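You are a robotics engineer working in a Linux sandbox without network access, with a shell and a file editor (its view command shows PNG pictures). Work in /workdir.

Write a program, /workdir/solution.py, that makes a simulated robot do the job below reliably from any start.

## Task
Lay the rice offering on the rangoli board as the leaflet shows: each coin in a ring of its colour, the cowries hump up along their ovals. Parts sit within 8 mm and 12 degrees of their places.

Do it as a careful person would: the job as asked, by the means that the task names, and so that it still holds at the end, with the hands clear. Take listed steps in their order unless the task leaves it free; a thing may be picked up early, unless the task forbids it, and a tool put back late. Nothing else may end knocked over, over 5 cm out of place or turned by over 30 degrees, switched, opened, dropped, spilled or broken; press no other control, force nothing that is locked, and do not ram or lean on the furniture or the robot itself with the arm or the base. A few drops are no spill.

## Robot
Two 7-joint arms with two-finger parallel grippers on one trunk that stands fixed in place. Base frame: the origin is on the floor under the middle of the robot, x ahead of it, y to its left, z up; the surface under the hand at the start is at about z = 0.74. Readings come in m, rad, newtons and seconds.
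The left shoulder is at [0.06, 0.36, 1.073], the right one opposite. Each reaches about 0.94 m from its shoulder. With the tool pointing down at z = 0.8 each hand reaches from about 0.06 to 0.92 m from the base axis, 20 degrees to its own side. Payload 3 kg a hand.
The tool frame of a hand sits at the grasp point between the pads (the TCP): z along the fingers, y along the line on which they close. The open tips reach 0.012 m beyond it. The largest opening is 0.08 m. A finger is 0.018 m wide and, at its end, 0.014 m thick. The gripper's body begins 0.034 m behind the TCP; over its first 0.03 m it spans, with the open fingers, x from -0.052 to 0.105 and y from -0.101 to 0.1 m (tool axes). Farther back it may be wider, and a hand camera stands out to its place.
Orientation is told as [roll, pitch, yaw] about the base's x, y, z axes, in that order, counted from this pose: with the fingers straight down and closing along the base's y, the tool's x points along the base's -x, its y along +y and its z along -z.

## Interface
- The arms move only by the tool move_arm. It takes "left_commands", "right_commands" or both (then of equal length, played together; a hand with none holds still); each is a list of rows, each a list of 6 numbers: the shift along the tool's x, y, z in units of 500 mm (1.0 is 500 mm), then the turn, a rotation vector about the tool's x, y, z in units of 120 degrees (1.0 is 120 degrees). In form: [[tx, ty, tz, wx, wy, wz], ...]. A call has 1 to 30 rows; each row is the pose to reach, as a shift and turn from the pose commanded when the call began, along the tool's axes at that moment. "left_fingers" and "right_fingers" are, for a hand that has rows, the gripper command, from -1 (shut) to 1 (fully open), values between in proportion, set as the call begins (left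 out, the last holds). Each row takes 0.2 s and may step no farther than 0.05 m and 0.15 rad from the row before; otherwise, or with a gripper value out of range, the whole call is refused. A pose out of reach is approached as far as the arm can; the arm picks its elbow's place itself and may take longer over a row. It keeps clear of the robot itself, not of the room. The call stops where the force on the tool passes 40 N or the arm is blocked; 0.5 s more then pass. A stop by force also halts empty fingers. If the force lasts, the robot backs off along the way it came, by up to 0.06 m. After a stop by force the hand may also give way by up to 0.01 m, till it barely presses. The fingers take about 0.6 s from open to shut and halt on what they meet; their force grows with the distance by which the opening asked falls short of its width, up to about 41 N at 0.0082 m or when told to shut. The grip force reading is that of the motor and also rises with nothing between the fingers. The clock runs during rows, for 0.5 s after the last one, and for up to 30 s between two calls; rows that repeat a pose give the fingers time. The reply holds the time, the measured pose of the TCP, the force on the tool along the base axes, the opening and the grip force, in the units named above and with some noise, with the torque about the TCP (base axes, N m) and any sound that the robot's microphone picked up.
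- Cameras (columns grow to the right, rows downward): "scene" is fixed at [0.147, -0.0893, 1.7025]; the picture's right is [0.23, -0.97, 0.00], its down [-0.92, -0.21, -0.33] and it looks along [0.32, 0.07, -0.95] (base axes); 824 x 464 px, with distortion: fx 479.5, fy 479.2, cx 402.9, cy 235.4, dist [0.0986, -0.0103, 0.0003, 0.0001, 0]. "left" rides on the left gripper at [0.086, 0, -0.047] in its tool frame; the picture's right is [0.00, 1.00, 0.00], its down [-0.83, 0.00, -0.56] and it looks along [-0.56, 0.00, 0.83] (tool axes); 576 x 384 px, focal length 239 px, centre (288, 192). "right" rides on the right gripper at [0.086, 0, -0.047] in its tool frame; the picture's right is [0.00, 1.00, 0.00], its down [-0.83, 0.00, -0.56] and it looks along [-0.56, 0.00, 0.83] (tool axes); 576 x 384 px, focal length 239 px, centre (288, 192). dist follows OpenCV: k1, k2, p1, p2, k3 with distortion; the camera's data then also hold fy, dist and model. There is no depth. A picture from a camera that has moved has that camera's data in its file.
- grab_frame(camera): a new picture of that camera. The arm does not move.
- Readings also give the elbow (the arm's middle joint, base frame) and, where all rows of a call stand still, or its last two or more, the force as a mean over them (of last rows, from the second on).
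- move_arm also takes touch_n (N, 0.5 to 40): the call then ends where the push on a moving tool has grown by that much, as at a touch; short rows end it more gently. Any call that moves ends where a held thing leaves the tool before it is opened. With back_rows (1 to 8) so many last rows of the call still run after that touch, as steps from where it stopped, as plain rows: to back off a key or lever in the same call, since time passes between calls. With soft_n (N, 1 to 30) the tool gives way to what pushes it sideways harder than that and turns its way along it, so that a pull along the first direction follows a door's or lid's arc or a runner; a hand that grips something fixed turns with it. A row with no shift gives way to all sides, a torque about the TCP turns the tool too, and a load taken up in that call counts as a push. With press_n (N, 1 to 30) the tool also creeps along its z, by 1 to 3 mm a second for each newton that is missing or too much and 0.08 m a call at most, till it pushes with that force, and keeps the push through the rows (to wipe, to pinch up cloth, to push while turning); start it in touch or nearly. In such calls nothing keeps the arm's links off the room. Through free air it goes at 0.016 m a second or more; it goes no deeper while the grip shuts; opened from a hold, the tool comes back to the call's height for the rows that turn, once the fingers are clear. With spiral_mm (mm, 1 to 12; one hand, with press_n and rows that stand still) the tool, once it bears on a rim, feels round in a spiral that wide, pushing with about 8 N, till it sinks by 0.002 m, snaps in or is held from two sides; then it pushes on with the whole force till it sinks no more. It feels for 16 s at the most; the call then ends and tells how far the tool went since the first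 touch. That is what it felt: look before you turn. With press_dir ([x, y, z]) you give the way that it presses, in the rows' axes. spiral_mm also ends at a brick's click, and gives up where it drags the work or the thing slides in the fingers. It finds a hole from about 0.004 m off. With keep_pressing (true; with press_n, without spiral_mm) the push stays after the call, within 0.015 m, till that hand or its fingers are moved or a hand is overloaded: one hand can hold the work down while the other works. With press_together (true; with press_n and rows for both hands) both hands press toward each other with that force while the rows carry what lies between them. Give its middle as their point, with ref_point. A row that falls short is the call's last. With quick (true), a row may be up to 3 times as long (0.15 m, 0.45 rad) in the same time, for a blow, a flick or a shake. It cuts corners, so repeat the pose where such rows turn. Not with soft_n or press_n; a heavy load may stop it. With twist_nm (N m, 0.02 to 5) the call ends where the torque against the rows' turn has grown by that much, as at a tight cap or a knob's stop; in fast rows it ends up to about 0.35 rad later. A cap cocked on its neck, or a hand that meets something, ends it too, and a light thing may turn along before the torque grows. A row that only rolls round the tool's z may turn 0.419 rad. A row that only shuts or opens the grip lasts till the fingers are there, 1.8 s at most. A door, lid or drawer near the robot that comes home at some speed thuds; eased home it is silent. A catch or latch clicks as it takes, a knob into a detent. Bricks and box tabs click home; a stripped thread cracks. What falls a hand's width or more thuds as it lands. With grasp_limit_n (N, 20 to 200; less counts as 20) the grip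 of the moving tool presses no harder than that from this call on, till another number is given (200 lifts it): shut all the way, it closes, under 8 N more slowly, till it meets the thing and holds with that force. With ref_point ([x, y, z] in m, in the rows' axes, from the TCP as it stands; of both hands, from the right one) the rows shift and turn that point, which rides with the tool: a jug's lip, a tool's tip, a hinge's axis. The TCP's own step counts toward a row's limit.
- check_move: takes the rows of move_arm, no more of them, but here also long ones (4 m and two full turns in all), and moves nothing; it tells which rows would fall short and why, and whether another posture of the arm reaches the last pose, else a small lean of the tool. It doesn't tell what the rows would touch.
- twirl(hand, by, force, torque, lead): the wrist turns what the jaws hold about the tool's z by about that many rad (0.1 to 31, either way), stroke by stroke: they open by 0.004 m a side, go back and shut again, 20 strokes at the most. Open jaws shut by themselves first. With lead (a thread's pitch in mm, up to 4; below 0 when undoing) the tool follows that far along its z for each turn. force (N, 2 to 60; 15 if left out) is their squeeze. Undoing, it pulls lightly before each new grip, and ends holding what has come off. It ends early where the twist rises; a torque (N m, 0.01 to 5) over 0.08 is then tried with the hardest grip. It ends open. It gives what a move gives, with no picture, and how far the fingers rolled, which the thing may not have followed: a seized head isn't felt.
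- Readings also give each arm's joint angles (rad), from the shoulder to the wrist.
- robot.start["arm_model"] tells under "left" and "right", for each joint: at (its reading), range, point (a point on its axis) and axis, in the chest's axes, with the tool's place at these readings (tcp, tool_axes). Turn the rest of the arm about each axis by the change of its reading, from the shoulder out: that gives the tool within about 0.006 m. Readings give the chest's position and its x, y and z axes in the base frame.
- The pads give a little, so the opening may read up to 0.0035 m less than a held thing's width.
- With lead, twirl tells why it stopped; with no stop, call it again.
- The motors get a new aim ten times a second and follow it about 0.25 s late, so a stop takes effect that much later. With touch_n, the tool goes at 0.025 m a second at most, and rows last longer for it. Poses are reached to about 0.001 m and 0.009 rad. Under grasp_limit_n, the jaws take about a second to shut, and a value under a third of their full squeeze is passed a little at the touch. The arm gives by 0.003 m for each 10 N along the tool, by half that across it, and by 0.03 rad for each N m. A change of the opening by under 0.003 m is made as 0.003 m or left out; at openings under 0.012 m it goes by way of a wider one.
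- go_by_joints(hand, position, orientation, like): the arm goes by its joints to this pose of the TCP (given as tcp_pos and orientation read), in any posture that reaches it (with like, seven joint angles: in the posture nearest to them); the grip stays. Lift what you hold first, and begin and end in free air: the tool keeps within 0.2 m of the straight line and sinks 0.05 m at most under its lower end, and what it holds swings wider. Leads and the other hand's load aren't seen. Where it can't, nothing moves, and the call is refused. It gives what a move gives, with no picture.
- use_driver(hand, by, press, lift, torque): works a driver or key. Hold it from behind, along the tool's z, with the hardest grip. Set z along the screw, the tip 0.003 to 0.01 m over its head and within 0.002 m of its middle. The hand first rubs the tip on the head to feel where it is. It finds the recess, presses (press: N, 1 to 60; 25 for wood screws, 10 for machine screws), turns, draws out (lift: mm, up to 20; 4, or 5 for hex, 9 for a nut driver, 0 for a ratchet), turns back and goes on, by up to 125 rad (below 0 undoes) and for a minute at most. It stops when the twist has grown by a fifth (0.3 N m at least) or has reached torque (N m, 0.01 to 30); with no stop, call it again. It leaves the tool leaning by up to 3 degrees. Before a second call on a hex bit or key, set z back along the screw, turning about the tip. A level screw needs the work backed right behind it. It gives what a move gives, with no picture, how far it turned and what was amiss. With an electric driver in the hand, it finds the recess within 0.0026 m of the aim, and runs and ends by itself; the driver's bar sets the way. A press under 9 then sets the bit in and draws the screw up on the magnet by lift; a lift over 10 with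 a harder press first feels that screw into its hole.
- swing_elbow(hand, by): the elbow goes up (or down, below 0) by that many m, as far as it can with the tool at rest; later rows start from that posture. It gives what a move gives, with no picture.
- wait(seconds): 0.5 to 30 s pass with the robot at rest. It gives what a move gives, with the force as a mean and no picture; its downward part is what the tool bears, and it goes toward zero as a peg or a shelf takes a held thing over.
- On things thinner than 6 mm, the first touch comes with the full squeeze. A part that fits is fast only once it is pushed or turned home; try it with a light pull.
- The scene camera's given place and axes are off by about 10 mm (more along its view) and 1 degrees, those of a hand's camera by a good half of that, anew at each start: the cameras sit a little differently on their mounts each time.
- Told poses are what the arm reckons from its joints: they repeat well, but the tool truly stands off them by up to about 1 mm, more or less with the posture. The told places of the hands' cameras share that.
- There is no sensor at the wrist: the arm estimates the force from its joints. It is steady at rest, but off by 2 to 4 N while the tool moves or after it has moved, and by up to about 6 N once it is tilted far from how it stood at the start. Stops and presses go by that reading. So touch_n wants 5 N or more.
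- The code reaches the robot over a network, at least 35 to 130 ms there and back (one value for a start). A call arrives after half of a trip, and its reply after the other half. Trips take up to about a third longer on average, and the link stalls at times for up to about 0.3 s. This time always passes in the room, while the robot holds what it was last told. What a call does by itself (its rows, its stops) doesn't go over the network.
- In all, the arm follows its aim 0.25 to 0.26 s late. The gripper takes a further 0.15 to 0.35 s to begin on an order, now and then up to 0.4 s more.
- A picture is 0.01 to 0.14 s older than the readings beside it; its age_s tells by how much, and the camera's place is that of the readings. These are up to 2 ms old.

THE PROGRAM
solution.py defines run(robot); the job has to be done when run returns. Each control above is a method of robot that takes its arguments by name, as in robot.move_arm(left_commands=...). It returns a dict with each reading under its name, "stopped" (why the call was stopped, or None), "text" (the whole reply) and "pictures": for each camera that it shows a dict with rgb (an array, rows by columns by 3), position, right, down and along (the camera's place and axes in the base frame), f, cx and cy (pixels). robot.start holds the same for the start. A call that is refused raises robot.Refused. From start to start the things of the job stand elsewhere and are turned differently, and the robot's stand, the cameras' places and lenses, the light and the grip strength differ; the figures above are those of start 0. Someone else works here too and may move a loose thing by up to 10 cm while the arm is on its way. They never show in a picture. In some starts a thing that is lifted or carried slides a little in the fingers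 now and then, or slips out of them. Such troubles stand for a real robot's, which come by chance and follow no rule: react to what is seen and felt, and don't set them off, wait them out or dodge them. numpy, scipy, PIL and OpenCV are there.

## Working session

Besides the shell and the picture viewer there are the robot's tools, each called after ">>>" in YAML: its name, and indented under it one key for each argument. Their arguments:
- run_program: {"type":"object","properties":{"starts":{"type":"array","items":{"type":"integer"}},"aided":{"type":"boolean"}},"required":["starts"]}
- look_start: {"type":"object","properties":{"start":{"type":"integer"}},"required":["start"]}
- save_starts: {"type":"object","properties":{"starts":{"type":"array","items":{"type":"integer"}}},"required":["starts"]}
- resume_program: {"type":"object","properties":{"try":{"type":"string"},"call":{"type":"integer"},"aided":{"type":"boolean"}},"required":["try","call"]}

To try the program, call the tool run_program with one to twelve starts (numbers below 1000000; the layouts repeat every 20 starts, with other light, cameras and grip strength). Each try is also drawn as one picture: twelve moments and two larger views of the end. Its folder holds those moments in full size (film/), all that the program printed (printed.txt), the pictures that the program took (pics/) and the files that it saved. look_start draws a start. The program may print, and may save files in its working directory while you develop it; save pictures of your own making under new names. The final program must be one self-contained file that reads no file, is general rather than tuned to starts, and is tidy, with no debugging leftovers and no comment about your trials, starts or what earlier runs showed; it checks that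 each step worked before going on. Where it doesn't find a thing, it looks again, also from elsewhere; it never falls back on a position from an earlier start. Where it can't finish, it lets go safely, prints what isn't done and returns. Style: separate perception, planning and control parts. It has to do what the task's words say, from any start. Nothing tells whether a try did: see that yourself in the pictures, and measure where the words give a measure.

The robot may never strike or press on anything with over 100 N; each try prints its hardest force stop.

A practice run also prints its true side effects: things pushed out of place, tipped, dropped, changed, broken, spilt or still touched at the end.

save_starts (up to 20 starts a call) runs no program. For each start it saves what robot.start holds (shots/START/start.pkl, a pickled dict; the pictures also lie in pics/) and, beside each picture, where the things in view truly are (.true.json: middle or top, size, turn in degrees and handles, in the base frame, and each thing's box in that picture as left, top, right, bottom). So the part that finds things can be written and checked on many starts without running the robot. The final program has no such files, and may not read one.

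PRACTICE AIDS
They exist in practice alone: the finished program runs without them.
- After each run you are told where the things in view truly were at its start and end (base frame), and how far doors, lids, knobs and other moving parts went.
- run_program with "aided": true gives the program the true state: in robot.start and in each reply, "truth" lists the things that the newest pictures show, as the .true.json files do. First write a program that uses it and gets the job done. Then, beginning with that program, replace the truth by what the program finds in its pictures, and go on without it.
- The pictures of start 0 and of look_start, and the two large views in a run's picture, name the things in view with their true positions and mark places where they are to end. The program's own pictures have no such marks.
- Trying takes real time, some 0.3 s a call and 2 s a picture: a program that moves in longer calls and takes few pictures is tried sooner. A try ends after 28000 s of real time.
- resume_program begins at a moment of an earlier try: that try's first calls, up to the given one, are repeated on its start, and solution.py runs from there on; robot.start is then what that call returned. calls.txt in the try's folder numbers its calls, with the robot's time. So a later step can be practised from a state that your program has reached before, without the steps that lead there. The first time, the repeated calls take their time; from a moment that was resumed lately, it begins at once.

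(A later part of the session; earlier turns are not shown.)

```bash
cd /workdir && wc -l core.py && sed -n 1,420p core.py
```

```text
1658 core.py
"""Lay the rice offering on the rangoli board.

Perception finds the board, the trays and the parts in the pictures of the hand cameras. Planning
chooses grasps and heights that keep the hands off everything else. Control drives the arms.
The class Offering works through the leaflet's steps with them and checks every step.

Lengths are in m and angles in rad, in the base frame. A thing's pose is (x, y, z, yaw) with z at its
underside (the board's: at its top). A hand's pose is (x, y, z, yaw, pitch, roll) at its fingertips.
"""
import heapq
import itertools
from collections import Counter
from dataclasses import dataclass, field, replace

import cv2
import numpy as np
from scipy.optimize import least_squares
from scipy.spatial.transform import Rotation

MM = 1e-3
DEG = np.pi / 180

# ======================================================================================= the job

TABLE_ABOUT = 0.74
BOARD_HALF, BOARD_THICK = 125 * MM, 20 * MM
RING_AT, OVAL_AT = 93.6 * MM, 99.6 * MM
TRAY_FLOOR, TRAY_WALL = 5 * MM, 6 * MM
LEAFLET_BEHIND, LEAFLET_LEAN = 148 * MM, 30 * DEG   # least room from the board's middle to its foot; its lean


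@dataclass(frozen=True)
class Size:
    """A box with rounded upright edges: half length, half width, corner radius, height."""
    length: float
    width: float
    radius: float
    height: float


SIZES = {kind: Size(*np.multiply(size, MM)) for kind, size in {
    "gold coin": (16, 16, 16, 3), "silver coin": (16, 16, 16, 3), "cowrie": (16, 11.5, 11, 17),
    "stool": (45, 28, 0, 30), "leaf": (60, 30, 30, 2), "cup": (20, 20, 20, 29), "blossom": (13, 13, 13, 16),
    "shell tray": (84, 124, 11, 14), "flower tray": (93.3, 123.3, 11, 17), "leaflet": (97, 210, 0, 265)}.items()}
COINS = ("gold coin", "silver coin")
SMALL = COINS + ("cowrie", "cup", "blossom")
TRAYS = ("shell tray", "flower tray")
# The turn after which a part lies as before; 0 for round parts.
SYMMETRY = {"cowrie": np.pi, "stool": np.pi, "leaf": 2 * np.pi}
# Thin parts are offered on rests in the trays: the rest's size and its shift along the part.
RESTS = {"gold coin": (Size(11 * MM, 11 * MM, 11 * MM, 9 * MM), 0.0),
         "silver coin": (Size(11 * MM, 11 * MM, 11 * MM, 9 * MM), 0.0),
         "leaf": (Size(31 * MM, 14 * MM, 0.0, 12 * MM), -11 * MM)}


@dataclass(frozen=True)
class Place:
    """Where a part belongs, in the board's frame: x toward the silver rings, y to the left of that."""
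    name: str
    kind: str
    x: float
    y: float
    z: float = 0.0
    yaw: float = 0.0


ON_STOOL = SIZES["stool"].height
ON_LEAF = ON_STOOL + SIZES["leaf"].height
LEAFLET_STEPS = (
    Place("far gold coin", "gold coin", -RING_AT, RING_AT),
    Place("near gold coin", "gold coin", -RING_AT, -RING_AT),
    Place("far silver coin", "silver coin", RING_AT, RING_AT),
    Place("near silver coin", "silver coin", RING_AT, -RING_AT),
    Place("far cowrie", "cowrie", 0, OVAL_AT),
    Place("cowrie on the silver side", "cowrie", OVAL_AT, 0, yaw=np.pi / 2),
    Place("cowrie on the gold side", "cowrie", -OVAL_AT, 0, yaw=np.pi / 2),
    Place("near cowrie", "cowrie", 0, -OVAL_AT),
    Place("stool", "stool", 0, 0),
    Place("leaf", "leaf", 5 * MM, 0, ON_STOOL),
    Place("cup", "cup", 0, 0, ON_LEAF),
    Place("blossom at the leaf's tip", "blossom", 38 * MM, 0, ON_LEAF),
    Place("blossom at the leaf's base", "blossom", -38 * MM, 0, ON_LEAF),
)
AIMED_FIT = (3.5 * MM, 6 * DEG)      # a part that lies farther off is set right
ALLOWED_FIT = (6 * MM, 9.5 * DEG)    # the task's limits, less the error of measuring


# ====================================================================================== geometry

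def turn2(angle):
    c, s = np.cos(angle), np.sin(angle)
    return np.array([[c, -s], [s, c]])


def heading(angle):
    return np.array([np.cos(angle), np.sin(angle)])


def wrap(angle, period=2 * np.pi):
    return (angle + period / 2) % period - period / 2


def apart(a, b):
    """Horizontal distance between two poses or points."""
    return np.hypot(a[0] - b[0], a[1] - b[1])


def oval(a, b, count):
    t = np.arange(count) * 2 * np.pi / count
    return np.c_[a * np.cos(t), b * np.sin(t)]


def box(a, b):
    return np.array([[a, b], [-a, b], [-a, -b], [a, -b]])


def rounded_box(size):
    corners = box(size.length - size.radius, size.width - size.radius)
    return np.vstack([oval(size.radius, size.radius, 16) + corner for corner in corners])


def normals(loop):
    d = np.roll(loop, -1, 0) - np.roll(loop, 1, 0)
    return np.c_[d[:, 1], -d[:, 0]] / np.linalg.norm(d, axis=1, keepdims=True)


def resample(polygon, count):
    closed = np.vstack([polygon, polygon[:1]])
    way = np.r_[0, np.cumsum(np.linalg.norm(np.diff(closed, axis=0), axis=1))]
    t = (np.arange(count) + 0.5) * way[-1] / count
    return np.c_[np.interp(t, way, closed[:, 0]), np.interp(t, way, closed[:, 1])]


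def posed(points, pose):
    """Points (n by 2 or 3) of a thing's own frame in the base frame."""
    z = points[:, 2] if points.shape[1] == 3 else np.zeros(len(points))
    return np.c_[points[:, :2] @ turn2(pose[3]).T + pose[:2], z + pose[2]]


def at_height(pose, z):
    return np.r_[pose[:2], z, pose[3:]]


def yawed(yaws):
    return Rotation.from_rotvec(np.multiply.outer(yaws, [0, 0, 1]))


def tilted(most, spacing, yaws):
    """Attitudes with these yaws and with tilts to all sides, spread evenly up to an angle."""
    rings = [oval(angle, angle, max(1, round(2 * np.pi * np.sin(angle) / spacing)))
             for angle in np.arange(0, most + DEG, spacing)]
    tilts = Rotation.from_rotvec(np.insert(np.vstack(rings), 2, 0, axis=1))
    return Rotation.concatenate([tilts * yawed(yaw) for yaw in yaws])


def split_attitude(attitude):
    """An attitude as a yaw followed by a tilt: a rotation vector about a level axis."""
    _, _, z, w = attitude.as_quat()
    yaw = wrap(2 * np.arctan2(z, w))
    return yaw, (attitude * yawed(-yaw)).as_rotvec()


def moved_along(pose, old, new):
    """A pose after the level shift and turn that takes the pose old to new."""
    turn = new[3] - old[3]
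    return np.r_[new[:2] + turn2(turn) @ (pose[:2] - old[:2]), pose[2], pose[3] + turn, pose[4:]]


def misfit(kind, pose, goal):
    """By what distance and angle a part's pose differs from its goal."""
    angle = abs(wrap(pose[3] - goal[3], SYMMETRY[kind])) if kind in SYMMETRY else 0.0
    return np.array([np.linalg.norm(pose[:3] - goal[:3]), angle])


FINGERTIP = 12 * MM                           # beyond the TCP
CAMERA_PLACE = np.array([0.086, 0, -0.047])   # in the tool frame
CAMERA_AXES = np.array([[0, 1, 0], [-0.8275, 0, -0.5614], [-0.5614, 0, 0.8275]])
# Sections of a finger: height over its tip, half width, thickness.
FINGER = np.array([[0, 9, 14], [20, 13, 24], [48, 15, 42]]) * MM


def hand_pose(xy, z, yaw=0.0, pitch=0.0):
    return np.array([xy[0], xy[1], z, yaw, pitch, 0.0])


def tool_axes(pose):
    return Rotation.from_euler("xyz", pose[:2:-1]).as_matrix() @ np.diag([-1.0, 1.0, -1.0])


def camera_at(xy, z, yaw=0.0, pitch=0.0):
    """The hand pose that brings the hand's camera to a point."""
    pose = hand_pose(xy, z, yaw, pitch)
    pose[:3] += tool_axes(pose) @ ([0, 0, FINGERTIP] - CAMERA_PLACE)
    return pose


def way_between(start, end, step, turn):
    """Hand poses on the straight way to end, with a soft start and stop."""
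    change = end - start
    count = int(1.25 * max(np.linalg.norm(change[:3]) / step, np.abs(change[3:]).sum() / turn)) + 1
    t = np.arange(1, count + 1) / count
    return start + np.outer(t - np.sin(2 * np.pi * t) / (8 * np.pi), change)


# ==================================================================================== perception

class View:
    """A hand camera's picture, with the camera's place corrected by its calibrated mount."""

    def __init__(self, picture, gap, mount):
        self.told_position = np.array(picture["position"], float)
        self.told_axes = np.array([picture[name] for name in ("right", "down", "along")], float)
        self.lens = np.array([[picture["f"], 0, picture["cx"]], [0, picture["f"], picture["cy"]], [0, 0, 1.0]])
        self.rgb = cv2.GaussianBlur(np.asarray(picture["rgb"], np.float32), (0, 0), 0.7)
        self.set_mount(mount)
        self.clear = self.finger_mask(gap, 3 * MM)
        self.colour = self.on_board = self.paint = None

    def set_mount(self, mount):
        self.position = self.told_position + mount[:3] @ self.told_axes
        self.axes = Rotation.from_rotvec(mount[3:]).as_matrix() @ self.told_axes

    def project(self, points):
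        p = (points - self.position) @ (self.lens @ self.axes).T
        return p[..., :2] / np.maximum(p[..., 2:], MM)

    def on_plane(self, pixels, z):
        rays = np.c_[pixels, np.ones(len(pixels))] @ np.linalg.inv(self.lens @ self.axes).T
        return self.position + rays * ((z - self.position[2]) / rays[:, 2])[:, None]

    def sample(self, image, points):
        """An image's values where the points (rows by columns by 3) show."""
        pixels = self.project(points).astype(np.float32)
        return cv2.remap(image, pixels[..., 0], pixels[..., 1], cv2.INTER_LINEAR)

    def draw(self, mask, points, value):
        if ((points - self.position) @ self.axes[2]).min() > 10 * MM:
            cv2.fillConvexPoly(mask, cv2.convexHull(np.round(self.project(points) * 16).astype(np.int32)), value, shift=4)

    def finger_mask(self, gap, margin):
        """One where the fingers do not cover the picture."""
        mask = np.ones(self.rgb.shape[:2], np.float32)
        tool = self.told_axes.T @ CAMERA_AXES
        for side in (-1, 1):
            corners = np.array([[x * (half + margin), side * (gap / 2 + y), FINGERTIP - (rise or -margin)]
                                for rise, half, thick in FINGER for x in (-1, 1) for y in (-margin, thick + margin)])
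            self.draw(mask, self.told_position + (corners - CAMERA_PLACE) @ tool.T, 0.0)
        return mask

    def prepare(self, white, board):
        """Add colours relative to the board's white paint, and masks of the board and of its rings."""
        log = np.log((self.rgb + 6) / (np.float32(white) + 6))
        self.colour = np.dstack([log[..., 0] - log[..., 1], log[..., 1] - log[..., 2], log.mean(2)])
        self.on_board, self.paint = np.zeros((2,) + self.rgb.shape[:2], np.float32)
        tile = BOARD_HALF / 5
        for middle in itertools.product(np.arange(-4, 5, 2) * tile, repeat=2):
            self.draw(self.on_board, posed(box(tile, tile) + middle, board), 1.0)
        for ring in RINGS:
            inner, outer = (posed(ring + side * normals(ring), board) for side in (-3 * MM, 3 * MM))
            for i in range(len(ring)):
                self.draw(self.paint, np.array([inner[i - 1], outer[i - 1], outer[i], inner[i]]), 1.0)
        return self


def grid(centre, half, step, z):
    ticks = np.arange(-round(half / step), round(half / step) + 1) * step
    x, y = np.meshgrid(ticks + centre[0], ticks + centre[1])
    return np.dstack([x, y, np.full_like(x, z)])


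# ---- the board: its painted border, rings and ovals are the landmarks

QUARTERS = [turn2(quarter * np.pi / 2).T for quarter in range(4)]
RINGS = [(oval(19.4 * MM, 19.4 * MM, 20) + RING_AT) @ quarter for quarter in QUARTERS]
OVALS = [(oval(20 * MM, 15.7 * MM, 20) + [0, OVAL_AT]) @ quarter for quarter in QUARTERS]
LINES = [resample(box(120.2 * MM, 120.2 * MM), 96)] + RINGS + OVALS
WHITE_SPOTS = np.array([[x, side * y] for x in (-18, -9, 0, 9, 18) for y in (34, 38, 42) for side in (-1, 1)]) * MM


def spot_board(view, centre, half, heights, yaws):
    """Score and rough pose of the board near centre, from its magenta field and pale lines."""
    step, middle = 2.5 * MM, 76
    red, green, blue = np.moveaxis(np.log(view.rgb + 6), 2, 0)
    magenta = np.clip(np.minimum(blue - green + 0.05, red - green - 0.5) * 5, -1, 1) * view.clear
    grounds = [grid(centre, half + middle * step, step, z) for z in heights]
    images = [view.sample(magenta, ground) for ground in grounds]
    best = (-np.inf, None)
    for yaw in yaws:
        outer, inner, *lines = (np.round((loop @ turn2(yaw).T / step + middle) * 16).astype(np.int32)
                                for loop in [box(134 * MM, 134 * MM), box(BOARD_HALF, BOARD_HALF)] + LINES)
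        template = np.zeros((2 * middle + 1,) * 2, np.float32)
        cv2.fillConvexPoly(template, outer, -1.0, shift=4)
        cv2.fillConvexPoly(template, inner, 0.35, shift=4)
        cv2.polylines(template, lines, True, -1.0, shift=4)
        template /= np.abs(template).sum()
        for ground, image in zip(grounds, images):
            _, score, _, (column, row) = cv2.minMaxLoc(cv2.matchTemplate(image, template, cv2.TM_CCORR))
            if score > best[0]:
                best = (score, np.r_[ground[row + middle, column + middle], yaw])
    return best


@dataclass
class Trace:
    """Points of the board's lines, their normals, the pixels where they show, and how many were in view."""
    points: np.ndarray
    across: np.ndarray
    pixels: np.ndarray
    in_view: int

    def errors(self, view, board):
        """How far, in mm, the lines show from where this pose of the board puts them."""
        seen = (view.on_plane(self.pixels, board[2])[:, :2] - board[:2]) @ turn2(board[3])
        return ((seen - self.points) * self.across).sum(1) / MM


def trace_lines(view, board, reach):
    points, across = np.vstack(LINES), np.vstack([normals(loop) for loop in LINES])
    offsets = np.arange(-reach, reach + 0.1 * MM, 0.25 * MM)

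    def probes(shift):
        flat = points[:, None] + across[:, None] * (offsets + shift)[:, None]
        return posed(flat.reshape(-1, 2), board).reshape(len(points), -1, 3)

    green = np.log(view.rgb[..., 1] + 20)
    before, on, after = (view.sample(green, probes(shift)) for shift in (-3.2 * MM, 0, 3.2 * MM))
    ridge = on - np.maximum(before, after)
    peak = ridge.argmax(1)
    visible = view.sample(view.clear, probes(0)).min(1) > 0.99
    good = visible & (ridge.max(1) > 0.12) & (peak > 0) & (peak < len(offsets) - 1)
    return Trace(points[good], across[good], view.project(probes(0)[good, peak[good]]), visible.sum())


def fit_board(view, board, z_spread=0.01 * MM):
    """The board's exact pose in one view, and the share of its lines in view that agree with it."""
    spread = np.array([10 * MM, 10 * MM, z_spread, 5 * DEG])
    for reach in (5 * MM, 3 * MM, 2 * MM):
        trace = trace_lines(view, board, reach)
        board = board + least_squares(lambda change: np.r_[trace.errors(view, board + change), change / spread],
                                      np.zeros(4), loss="cauchy", f_scale=0.7, x_scale=spread).x
    return board, np.sum(np.abs(trace.errors(view, board)) < 1) / max(trace.in_view, 1)


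def calibrate(views, boards, z):
    """The camera's mount (shift, turn) and the board's pose that explain several views together."""
    traces = [trace_lines(view, board, 2.5 * MM) for view, board in zip(views, boards)]
    spread = np.r_[[5 * MM] * 3, [0.6 * DEG] * 3]

    def errors(x):
        for view in views:
            view.set_mount(x[:6])
        board = np.insert(x[6:], 2, z)
        return np.concatenate([trace.errors(view, board) for view, trace in zip(views, traces)] + [x[:6] / spread])

    x = np.r_[np.zeros(6), np.mean(boards, 0)[[0, 1, 3]]]
    for _ in range(2):
        x = least_squares(errors, x, loss="soft_l1", f_scale=0.5, x_scale=np.r_[spread, 5 * MM, 5 * MM, DEG]).x
        errors(x)
        traces = [trace_lines(view, np.insert(x[6:], 2, z), 2 * MM) for view in views]
    return x[:6], np.insert(x[6:], 2, z)


def calibrate_on_board(views, guess):
    """Mount, board pose and the least share of lines that agree, from views of the board and a last one from aside."""
    heights, yaws = guess[2] + np.arange(-24, 25, 6) * MM, guess[3] + np.arange(-6, 7, 2) * DEG
    boards = [fit_board(view, spot_board(view, guess, 45 * MM, heights, yaws)[1], 10 * MM)[0] for view in views[:-1]]
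    mount, board = calibrate(views[:-1], boards, guess[2])
    views[-1].set_mount(mount)
    rough = spot_board(views[-1], board, 12 * MM, board[2:3], board[3] + np.arange(-2, 3) * DEG)[1]
    mount, board = calibrate(views, [board] * len(boards) + [fit_board(views[-1], rough)[0]], board[2])
    return mount, board, min(fit_board(view, board)[1] for view in views)


def paint_colour(views, board, spots):
    return np.median([np.median(view.sample(view.rgb, posed(spots, board)[None])[0], 0) for view in views], 0)


def orient_board(views, board):
    """The board's pose turned by quarters so that the gold rings lie toward its -x."""
    colours = [paint_colour(views, board, ring) + 6 for ring in RINGS]
    yellow = np.array([np.log(green / blue) for _, green, blue in colours])
    quarter = np.argmax(np.roll(yellow, -1) + np.roll(yellow, -2))
    return np.r_[board[:3], board[3] + quarter * np.pi / 2]


# ---- the parts and trays: matched by colour and outline

def solid(*sections):
    """Points of a body given as horizontal sections (height, outline), in mm."""
    return np.vstack([np.c_[outline, np.full(len(outline), z)] for z, outline in sections]) * MM


def turned(*profile):
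    """Points of a round body given by heights and radii, in mm."""
    return solid(*((z, oval(radius, radius, 32)) for z, radius in profile))


def mirrored(half):
    """Points of a body that is symmetric in y, from those of one half, in mm."""
    return np.vstack([half, np.multiply(half, [1, -1, 1])]) * MM


@dataclass(frozen=True)
class Look:
    """How a thing shows: the points of its visible body, the height at which it is matched, its
    colours, those of what lies round it, and the least score at which it counts as seen.
    face: the points of a top or underside in other colours, which tells which way up it lies."""
    shape: np.ndarray
    level: float
    colours: tuple
    rivals: tuple
    least: float
    face: np.ndarray = None
    face_colours: tuple = ()


# Middle and spread of (log red/green, log green/blue, log brightness) against the board's white paint.
PALETTE = {
    "gold": ((0.20, 1.04, -0.7), (0.07, 0.16, 0.6)),
    "glare": ((0.05, 0.60, 0.15), (0.08, 0.25, 0.12)),
```

```bash
cd /workdir && sed -n 420,860p core.py
```

```text
    "glare": ((0.05, 0.60, 0.15), (0.08, 0.25, 0.12)),
    "brass": ((0.23, 0.68, -0.9), (0.06, 0.08, 0.6)),
    "bronze": ((0.50, 1.08, -1.4), (0.13, 0.16, 0.5)),
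    "cream": ((0.115, 0.32, -0.2), (0.035, 0.06, 0.4)),
    "ivory": ((0.07, 0.15, -0.25), (0.03, 0.04, 0.35)),
    "shell": ((0.14, 0.54, -0.4), (0.06, 0.08, 0.5)),
    "tray": ((0.215, 0.41, -0.6), (0.04, 0.06, 0.6)),
    "table": ((0.33, 0.25, -0.9), (0.08, 0.10, 0.6)),
    "magenta": ((0.90, -0.35, -1.1), (0.25, 0.20, 0.6)),
    "leaf": ((-0.55, 0.80, -1.2), (0.20, 0.30, 0.6)),
    "petal": ((0.01, 0.06, -1.1), (0.06, 0.08, 0.35)),
    "silver": ((0.00, 0.01, -0.25), (0.06, 0.07, 0.35)),
    "rice": ((0.03, 0.11, -0.2), (0.06, 0.07, 0.35)),
    "paper": ((0.03, 0.08, -0.3), (0.07, 0.08, 0.5)),
}
GROUNDS = ("tray", "table", "magenta", "leaf")
COIN_SHAPE = turned((0.5, 16), (3, 16))
COWRIE_SHAPE = mirrored([(16, 1, 4), (12.4, 6, 2.5), (8, 9.5, 5.5), (-5.6, 11.8, 4), (-10, 10.3, 5.5), (-13, 7, 2.5),
                         (-15.8, 2.5, 5), (15, 1.6, 1.4), (6, 9, 1), (-8, 10, 1), (-14.3, 3, 1), (-6.6, 9, 9.6),
                         (-12, 0.4, 11), (-3, 3, 16.5), (3, 3, 15), (14.6, 0, 8)])
COWRIE_BASE = solid((0, oval(14, 9, 16)))
COWRIE_BODY = np.vstack([COWRIE_SHAPE, COWRIE_BASE * [0.8, 0.8, 1]])
LEAF_SHAPE = mirrored([(60, 0.6, -3), (47, 8.3, 1), (35, 15, 2), (20, 21.7, 2), (3.5, 26.5, 2), (-19.5, 29.3, 2),
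                       (-32.5, 30, 2), (-42, 29, 2), (-50.7, 24, 2), (-56, 17.6, 2), (-57, 10.5, 2)])
CUP_SHAPE = turned((21.5, 18.6), (26, 10))
CUP_BODY = turned((0, 14), (6.5, 18), (22, 19.5), (27, 11))
BLOSSOM_SHAPE = turned((1.5, 9), (6, 12.5), (12, 10), (15, 4))
LOOKS = {
    "gold coin": Look(COIN_SHAPE, 2 * MM, ("gold", "glare"), GROUNDS + ("brass", "shell", "silver"), 0.6),
    "silver coin": Look(COIN_SHAPE, 2 * MM, ("silver", "petal"), GROUNDS + ("shell",), 0.6),
    "cowrie": Look(COWRIE_SHAPE, 6 * MM, ("shell",), GROUNDS + ("gold", "rice", "petal"), 0.55),
    "stool": Look(solid((30, box(44.3, 27.6))), 30 * MM, ("brass", "glare"), GROUNDS + ("rice", "petal"), 0.7),
    "leaf": Look(LEAF_SHAPE, 2 * MM, ("leaf",), GROUNDS[:3] + ("brass", "gold", "rice", "petal", "shell"), 0.7),
    "cup": Look(CUP_SHAPE, 21.5 * MM, ("rice",), GROUNDS + ("petal", "brass", "shell"), 0.7),
    "blossom": Look(BLOSSOM_SHAPE, 8 * MM, ("petal",), GROUNDS + ("rice", "silver", "brass"), 0.45),
    "shell tray": Look(solid((14, rounded_box(SIZES["shell tray"]) / MM)), 14 * MM,
                       ("tray", "shell", "gold", "silver"), ("table", "magenta"), 0.8),
    "flower tray": Look(solid((17, rounded_box(SIZES["flower tray"]) / MM)), 17 * MM,
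                        ("tray", "shell", "brass", "leaf"), ("table", "magenta"), 0.8),
    "leaflet": Look(solid((0, box(0, 210)), (26, box(0, 210) + [15, 0])), 0.0, ("paper",), GROUNDS, 0.4),
}
# How the parts show in any attitude, when their sides and undersides may be in view.
TUMBLED = {
    "gold coin": replace(LOOKS["gold coin"], least=1.0),
    "silver coin": replace(LOOKS["silver coin"], least=1.15),
    "cowrie": Look(COWRIE_BODY, 8 * MM, ("shell", "cream"), GROUNDS + ("petal", "silver"), 1.0, COWRIE_BASE, ("ivory",)),
    "stool": Look(solid((26, box(44.3, 27.6)), (30, box(44.3, 27.6))), 30 * MM, ("brass", "glare"),
                  GROUNDS + ("rice", "silver"), 0.9),
    "leaf": replace(LOOKS["leaf"], least=0.8),
    "cup": Look(CUP_BODY, 15 * MM, ("brass", "bronze", "glare"), GROUNDS + ("petal",), 1.0,
                turned((22, 18.3), (27, 11)), ("rice",)),
    "blossom": Look(turned((0, 6), (4, 13), (12.5, 11.3), (16.5, 3)), 8 * MM, ("petal",), GROUNDS + ("brass",), 1.2,
                    turned((0, 6), (4, 13)), ("silver",)),
}
# The points with which a part can touch something.
BODIES = {kind: solid(*((z / MM, resample(rounded_box(SIZES[kind]), 64) / MM) for z in (0, SIZES[kind].height)))
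          for kind in TUMBLED} | {"cowrie": COWRIE_BODY, "cup": CUP_BODY}


@dataclass(eq=False)
class Thing:
    """Something that was seen. Unless it lies flat on a support, it has a tilt about its middle."""
    kind: str
    pose: np.ndarray
    score: float = 0.0
    tilt: np.ndarray = None

    @property
    def seen(self):
        return self.score >= LOOKS[self.kind].least

    @property
    def flat(self):
        return self.tilt is None

    @property
    def attitude(self):
        return yawed(self.pose[3]) if self.flat else Rotation.from_rotvec(self.tilt) * yawed(self.pose[3])

    @property
    def middle(self):
        return self.pose[:3] + [0, 0, SIZES[self.kind].height / 2]

    def placed(self, points):
        """Points of its own frame in the base frame."""
        return self.attitude.apply(points - (self.middle - self.pose[:3])) + self.middle


def likeness(colour, names, rival_names):
    """From 0 to 1, how much each colour is one of those named rather than one of their rivals."""
    own, other = (np.min([np.linalg.norm((colour - middle) / spread, axis=-1)
                          for middle, spread in np.float32([PALETTE[name] for name in group])], 0)
                  for group in (names, rival_names))
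    return np.clip(0.5 + (np.minimum(other, 4.0) - own) / 2.4, 0, 1).astype(np.float32)


def edge_field(colour, step):
    """Direction of the colour edges as a double-angle vector, about one long on a clear edge."""
    smooth = cv2.GaussianBlur(colour * np.float32([2, 2, 1]), (0, 0), max(0.6, 0.6 * MM / step))
    gx, gy = (cv2.Sobel(smooth, -1, *order, scale=MM / step / 8) for order in ((1, 0), (0, 1)))
    xx, yy, xy = (gx * gx).sum(2), (gy * gy).sum(2), (gx * gy).sum(2)
    energy = xx + yy
    norm = 0.5 * energy + cv2.GaussianBlur(energy, (0, 0), max(1.5, 2 * MM / step)) + (0.035 * min(1, MM / step)) ** 2
    return np.dstack([(xx - yy) / norm, 2 * xy / norm])


def cast(view, points, z):
    """Where points fall on the plane at height z, along the camera's rays."""
    scale = (z - view.position[2]) / (points[..., 2:] - view.position[2])
    return view.position[:2] + (points[..., :2] - view.position[:2]) * scale


def relevel(view, kind, pose, z):
    """The pose at height z in which a thing shows at the same spot of the picture."""
    level = LOOKS[kind].level
    return np.r_[cast(view, pose[:3] + [0, 0, level], z + level), z, pose[3]]


CREDIT = 0.0


def evidence(view, kind, look, ground, step):
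    """What a view shows on a grid: the thing's colours (for inside, around and its face), and the edges."""
    colour = view.sample(view.colour, ground)
    known = np.float32(cv2.erode(view.sample(view.clear, ground), np.ones((5, 5))) > 0.99)
    colours = look.colours + look.face_colours
    like = likeness(colour, colours, look.rivals)
    if kind == "cowrie":   # its shaded side has the colour of the trays, which is no rival on the board
        shaded = likeness(colour, colours + ("tray",), set(look.rivals) - {"tray", "table"})
        like = np.where(view.sample(view.on_board, ground) > 0.5, shaded, like)
    like = 0.3 + (like - 0.3) * known
    paint = view.sample(view.paint, ground) * (kind in COINS)   # a ring has the colour of its coin
    layers = [np.minimum(like, 1 - 0.4 * paint), like * (1 - paint)]
    if look.face is not None:
        layers.append((likeness(colour, look.face_colours, look.colours + look.rivals) - 0.5) * known)
    edges = edge_field(colour, step) * (known * (1 - paint))[..., None]
    return np.dstack(layers), np.dstack([edges, CREDIT * paint]) if kind in COINS else edges


def filled(outline, size):
    image = np.zeros((2 * size + 1,) * 2, np.uint8)
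    cv2.fillConvexPoly(image, np.round((outline + size) * 16).astype(np.int32), 255, cv2.LINE_AA, 4)
    return image.astype(np.float32) / 255


def templates(outline, face, size, band):
    """Weights for the layers of evidence and for the edges along a thing's outline."""
    inside = filled(outline, size)
    around = cv2.dilate(inside, cv2.getStructuringElement(cv2.MORPH_ELLIPSE, (2 * band + 1,) * 2)) - inside
    loop = resample(outline + size, 240)
    nx, ny = normals(loop).T
    rim = np.zeros(inside.shape + (3,), np.float32)
    weights = np.c_[nx * nx - ny * ny, 2 * nx * ny, np.ones_like(nx)] / len(loop)
    np.add.at(rim, tuple(np.round(loop[:, ::-1]).astype(int).T), weights)
    pale = 0 * inside if face is None else filled(face, size)
    return np.dstack([inside / inside.sum(), -around / around.sum(), pale / inside.sum()]), rim


def score_maps(view, kind, look, centre, half, step, attitudes):
    """Agreement in colour and in outline for every attitude and every spot within half of centre; the spots.
    Centre and spots are those of the point at which the thing is matched."""
    def outline_of(points, attitude):
        shadow = cast(view, (points - [0, 0, look.level]) @ attitude.T + centre, centre[2]) - centre[:2]
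        return cv2.convexHull(np.float32(shadow / step))[:, 0]

    def face_of(attitude):
        if look.face is not None and (look.face[0, 2] - look.level) * (attitude[:, 2] @ (view.position - centre)) > 0:
            return outline_of(look.face, attitude)
        return None

    attitudes = attitudes.as_matrix()
    outlines = [outline_of(look.shape, attitude) for attitude in attitudes]
    band = max(3, round(3 * MM / step))
    size = int(max(np.abs(outline).max() for outline in outlines)) + band + 2
    ground = grid(centre, (round(half / step) + size) * step, step, centre[2])
    images = evidence(view, kind, look, ground, step)
    maps = np.array([[cv2.matchTemplate(image, weights[..., :image.shape[2]], cv2.TM_CCORR)
                      for image, weights in zip(images, templates(outline, face_of(attitude), size, band))]
                     for outline, attitude in zip(outlines, attitudes)])
    return maps[:, 0], maps[:, 1], ground[size:-size, size:-size, :2]


def upright_maps(view, kind, pose, half, step, yaws):
    look = LOOKS[kind]
    return score_maps(view, kind, look, pose[:3] + [0, 0, look.level], half, step, yawed(yaws))


def look_period(kind):
    """The turn after which a thing looks the same; 0 for round things."""
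    return {"cowrie": 2 * np.pi, "leaflet": 2 * np.pi, **dict.fromkeys(TRAYS, np.pi)}.get(kind, SYMMETRY.get(kind, 0))


def fit_thing(view, kind, guess, half):
    """The best match for a thing within half of a guessed pose, at that pose's height."""
    large = kind not in SMALL
    turn, fine_turn = (4 * DEG, 1 * DEG) if large else (9 * DEG, 1.5 * DEG)
    sweep = 16 * DEG if large else np.pi
    pose = guess
    for half, step, sweep, turn in ((half, (1.5 if large else 1) * MM, sweep, turn), (2.5 * MM, 0.5 * MM, turn, fine_turn)):
        turns = round(sweep / turn) if look_period(kind) else 0
        yaws = pose[3] + turn * np.arange(-turns, turns + 1)
        fill, rim, spots = upright_maps(view, kind, pose, half, step, yaws)
        total = 0.5 * fill + rim
        best = np.unravel_index(total.argmax(), total.shape)
        pose = np.r_[spots[best[1:]], pose[2], yaws[best[0]]]
    weight = np.maximum(total - total[best] + 0.05, 0)
    weight /= weight.sum()
    pose = np.r_[np.tensordot(weight.sum(0), spots), pose[2], weight.sum((1, 2)) @ yaws]
    return Thing(kind, pose, fill[best] + 0.5 * rim[best])


def candidates(view, kind, centre, half, count):
    """Rough poses of the spots within half of centre that look most like a thing."""
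    length = SIZES[kind].length
    step, turn = (2 * MM, 30 * DEG) if kind in SMALL else (3 * MM, 8 * DEG)
    yaws = np.arange(0, look_period(kind) or turn, turn)
    fill, rim, spots = upright_maps(view, kind, centre, half, step, yaws)
    total = fill + 0.5 * rim
    best, best_yaw = total.max(0), yaws[total.argmax(0)]
    for _ in range(count):
        i = np.unravel_index(best.argmax(), best.shape)
        if best[i] < 0.3:
            return
        yield np.r_[spots[i], centre[2], best_yaw[i]]
        best[np.linalg.norm(spots - spots[i], axis=2) < max(15 * MM, 0.7 * length)] = 0


def triangulate(views, things):
    """The height at which two views of a part agree, and by how much they then still differ."""
    z = things[0].pose[2]
    low, high = (np.subtract(*(relevel(view, thing.kind, thing.pose, level)[:2] for view, thing in zip(views, things)))
                 for level in (z, z + MM))
    slope = high - low
    rise = -(low @ slope) / (slope @ slope)
    return z + rise * MM, np.linalg.norm(low + rise * slope)


def best_attitude(views, kind, centre, half, step, attitudes):
    """The score, the point within half of centre and the attitude on which several views agree best."""
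    ticks = np.arange(-round(half / step), round(half / step) + 1) * step
    points, total = centre + np.stack(np.meshgrid(ticks, ticks, ticks), -1), 0
    for view in views:
        shown_at = (cast(view, points, centre[2]) - centre[:2]) / step
        reach = np.ceil(np.abs(shown_at).max())
        fill, rim, _ = score_maps(view, kind, TUMBLED[kind], centre, reach * step, step, attitudes)
        column, row = np.moveaxis(np.round(shown_at + reach).astype(int), -1, 0)
        total = total + (fill + rim)[:, row, column] / len(views)
    best = np.unravel_index(total.argmax(), total.shape)
    return total[best], points[best[1:]], attitudes[best[0]]


def fit_tumbled(views, kind, middle, yaw):
    """The best match for a part in any attitude near a point, from views of all its sides."""
    most, turn = (30 * DEG, 15 * DEG) if kind not in SMALL else (75 * DEG, 15 * DEG) if kind in COINS else (np.pi, 30 * DEG)
    yaws = yaw + (np.arange(-2, 3) * 8 * DEG if kind not in SMALL else np.arange(12 if kind in SYMMETRY else 1) * turn)
    half_height = np.array([0, 0, SIZES[kind].height / 2])
    lift = [0, 0, TUMBLED[kind].level] - half_height
    score, centre, attitude = best_attitude(views, kind, middle + lift, 16.5 * MM, 1.5 * MM, tilted(most, turn, yaws))
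    steps = np.array([step for step in itertools.product((0, -1, 1), repeat=3) if kind in SYMMETRY or not step[2]])
    for turn in turn * 0.65 ** np.arange(1, 8):
        attitudes = attitude * Rotation.from_rotvec(steps * turn)
        score, centre, attitude = best_attitude(views, kind, centre, 2.1 * MM, 0.7 * MM, attitudes)
    yaw, tilt = split_attitude(attitude)
    return Thing(kind, np.r_[centre - attitude.apply(lift) - half_height, yaw], score, tilt)


def identify(views, part):
    """A part's match in views of all its sides; None if it is not there or is something else."""
    fit = fit_tumbled(views, part.kind, part.middle, part.pose[3])
    others = (fit_tumbled(views, kind, fit.middle, 0) for kind in SMALL if kind != part.kind and part.kind in SMALL)
    if fit.score < TUMBLED[part.kind].least or any(other.score > fit.score and apart(other.pose, fit.pose) < 10 * MM
                                                   for other in others):
        return None
    return fit


def tumbled_map(view, kind, centre, half):
    """For every spot within half of centre, the best score of a part in any attitude, its yaw and the spot."""
    if kind not in SMALL:
        attitudes = yawed(np.arange(0, SYMMETRY[kind], 8 * DEG))
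    elif kind in SYMMETRY:
        attitudes = tilted(np.pi, 60 * DEG, np.arange(6) * 30 * DEG)
    else:
        attitudes = tilted(60 * DEG, 30 * DEG, [0]) if kind in COINS else tilted(np.pi, 45 * DEG, [0])
    fill, rim, spots = score_maps(view, kind, TUMBLED[kind], centre, half, 1.5 * MM, attitudes)
    yaws = np.array([split_attitude(attitude)[0] for attitude in attitudes])
    return (fill + rim).max(0), yaws[(fill + rim).argmax(0)], spots


# ---- what is known of the table

@dataclass
class Block:
    """An upright body; with a wall, only its rim."""
    pose: np.ndarray
    size: Size
    wall: float = 0.0

    @property
    def top(self):
        return self.pose[2] + self.size.height

    def distance(self, xy):
        """Horizontal distance of points from the body, below 0 inside."""
        size = self.size
        q = np.abs((xy - self.pose[:2]) @ turn2(self.pose[3])) - [size.length, size.width] + size.radius
        d = np.linalg.norm(np.maximum(q, 0), axis=-1) + np.minimum(q.max(-1), 0) - size.radius
        return np.maximum(d, -d - self.wall) if self.wall else d


def block_of(thing):
    size = SIZES[thing.kind]
    if thing.flat:
        return Block(thing.pose, size)
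    body = thing.placed(BODIES[thing.kind])
    length, width = np.abs((body[:, :2] - thing.pose[:2]) @ turn2(thing.pose[3])).max(0)
    return Block(at_height(thing.pose, body[:, 2].min()),
                 Size(length, width, min(size.radius, length, width), np.ptp(body[:, 2])))


def shown_at(view, thing, z):
    """Where a thing shows in a view, on the plane at height z."""
    return cast(view, thing.pose[:3] + [0, 0, LOOKS[thing.kind].level], z)


def rivals(view, a, b):
    """Whether two matches are of one and the same thing."""
    if a.kind in SMALL and b.kind in SMALL:
        return apart(shown_at(view, a, a.pose[2]), shown_at(view, b, a.pose[2])) < 17 * MM
    return a.kind == b.kind


def look_alike(a, b):
    return a.kind == b.kind or {a.kind, b.kind} <= {"silver coin", "cup", "blossom"}


@dataclass
class Scene:
    board: np.ndarray
    leaflet: np.ndarray                           # the middle of a line that its foot stays behind
    trays: list = field(default_factory=list)
    rests: list = field(default_factory=list)
    loose: list = field(default_factory=list)     # parts that are still to be laid
    laid: dict = field(default_factory=dict)      # Place: part
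    doubts: list = field(default_factory=list)    # parts that a close look did not bear out

    @property
    def table(self):
        return self.board[2] - BOARD_THICK

    def goal(self, place):
        return np.r_[posed(np.array([[place.x, place.y, place.z]]), self.board)[0], self.board[3] + place.yaw]

    def parts(self):
        return self.loose + list(self.laid.values())

    def floors(self):
        """The broad bodies on which a part may lie."""
        blocks = [Block(at_height(self.board, self.table), Size(BOARD_HALF, BOARD_HALF, 0, BOARD_THICK))]
        return blocks + [Block(tray.pose, replace(SIZES[tray.kind], height=TRAY_FLOOR)) for tray in self.trays]

    def supports(self):
        stack = [block_of(part) for part in self.laid.values() if part.kind in ("stool", "leaf")]
        return self.floors() + stack + self.rests

    def obstacles(self, without=None):
        rims = [Block(tray.pose, SIZES[tray.kind], TRAY_WALL) for tray in self.trays]
        return self.floors() + self.rests + rims + [block_of(part) for part in self.parts() if part is not without]

    def leaflet_height(self, xy, margin=0.0):
        """How high over the table the leaning leaflet may stand at these points."""
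        behind = xy - self.leaflet
        return np.maximum(behind[..., 0] + margin, 0) / np.tan(LEAFLET_LEAN) * (np.abs(behind[..., 1]) < 0.27 + margin)

    def levels(self, xy):
        """Heights of all that may carry a part at this spot."""
        floor = max([self.table] + [block.top for block in self.floors() if block.distance(xy) < 0])
        return [floor] + [block.top for block in self.supports() if block.distance(xy) < 0 and block.top > floor]

    def nearest_level(self, pose):
        return min(self.levels(pose[:2]), key=lambda z: abs(z - pose[2]))

    def take_over(self, part, fit):
        """Give a part the pose of its match from all sides, or the flat one that this stands for."""
        z, rim_rise = self.nearest_level(fit.pose), np.linalg.norm(fit.tilt) * SIZES[part.kind].length
        flat = abs(z - fit.pose[2]) < 3 * MM and rim_rise < 5.5 * MM
        part.pose, part.tilt = (at_height(fit.pose, z), None) if flat else (fit.pose, fit.tilt)
        self.loose = [other for other in self.loose if other is part or other.kind not in SMALL
                      or part.kind not in SMALL or np.linalg.norm(other.middle - part.middle) > 17 * MM]

    def is_covered(self, part):
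        """Whether a later part or a loose one lies on a part."""
        return (any(block_of(other).distance(part.pose[:2]) < SIZES[part.kind].width for other in self.loose)
                or any(other.pose[2] > part.pose[2] + MM and block_of(part).distance(other.pose[:2]) < 0
                       for other in self.laid.values()))

    def settle(self, view, kind, pose):
        """A pose from one view, moved along the camera's ray to the first support that it meets."""
        for z in sorted({block.top for block in self.supports()}, reverse=True):
            moved = relevel(view, kind, pose, z)
            if z in self.levels(moved[:2]):
                return moved
        return relevel(view, kind, pose, self.table)

    def survey(self, view, lost=None):
        """Bring the trays and the loose parts below the camera up to date; lost: a kind that may have toppled."""
        centre, half = np.r_[view.position[:2] + [50 * MM, 0], self.table + 15 * MM], 200 * MM
        new_tray = self.find_tray(view, centre)
        found = self.find_parts(view, centre, half)
        if new_tray:
            self.add_rests(view, new_tray, found)
            found = self.find_parts(view, centre, half)

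        def in_sight(part):
            rim = posed(oval(20 * MM, 20 * MM, 8), part.pose)[None]
            return np.abs(part.pose[:2] - centre[:2]).max() < half - 20 * MM and view.sample(view.clear, rim).min() > 0.99

        for part, tray in itertools.product(found, self.trays):
            if part.kind not in SYMMETRY and block_of(tray).distance(part.pose[:2]) < 0:
                part.pose[3] = tray.pose[3]   # a round part is taken to lie square with its tray
        self.loose = found + [part for part in self.loose
                              if not in_sight(part) and not any(rivals(view, part, other) for other in found)]
        if lost:
            self.find_stray(view, lost, centre, half)

    def find_leaflet(self, view):
        fit = fit_thing(view, "leaflet", np.r_[self.board[:2] + [0.2, 0], self.table, 0], 0.13)
        if fit.seen:
            slant = np.tan(fit.pose[3])
            self.leaflet[0] = fit.pose[0] - slant * (self.leaflet[1] - fit.pose[1]) - SIZES["leaflet"].width * abs(slant)

    def find_tray(self, view, centre):
        """Note the tray below the camera, and return it if it is seen for the first time."""
        fits = [fit_thing(view, kind, pose, 6 * MM) for kind in TRAYS
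                for pose in candidates(view, kind, at_height(centre, self.table), 120 * MM, 1)]
        tray = max(fits, key=lambda fit: fit.score, default=None)
        if tray is None or not tray.seen:
            return None
        known = next((known for known in self.trays if apart(tray.pose, known.pose) < 150 * MM), None)
        if known is None:
            self.trays.append(tray)
```

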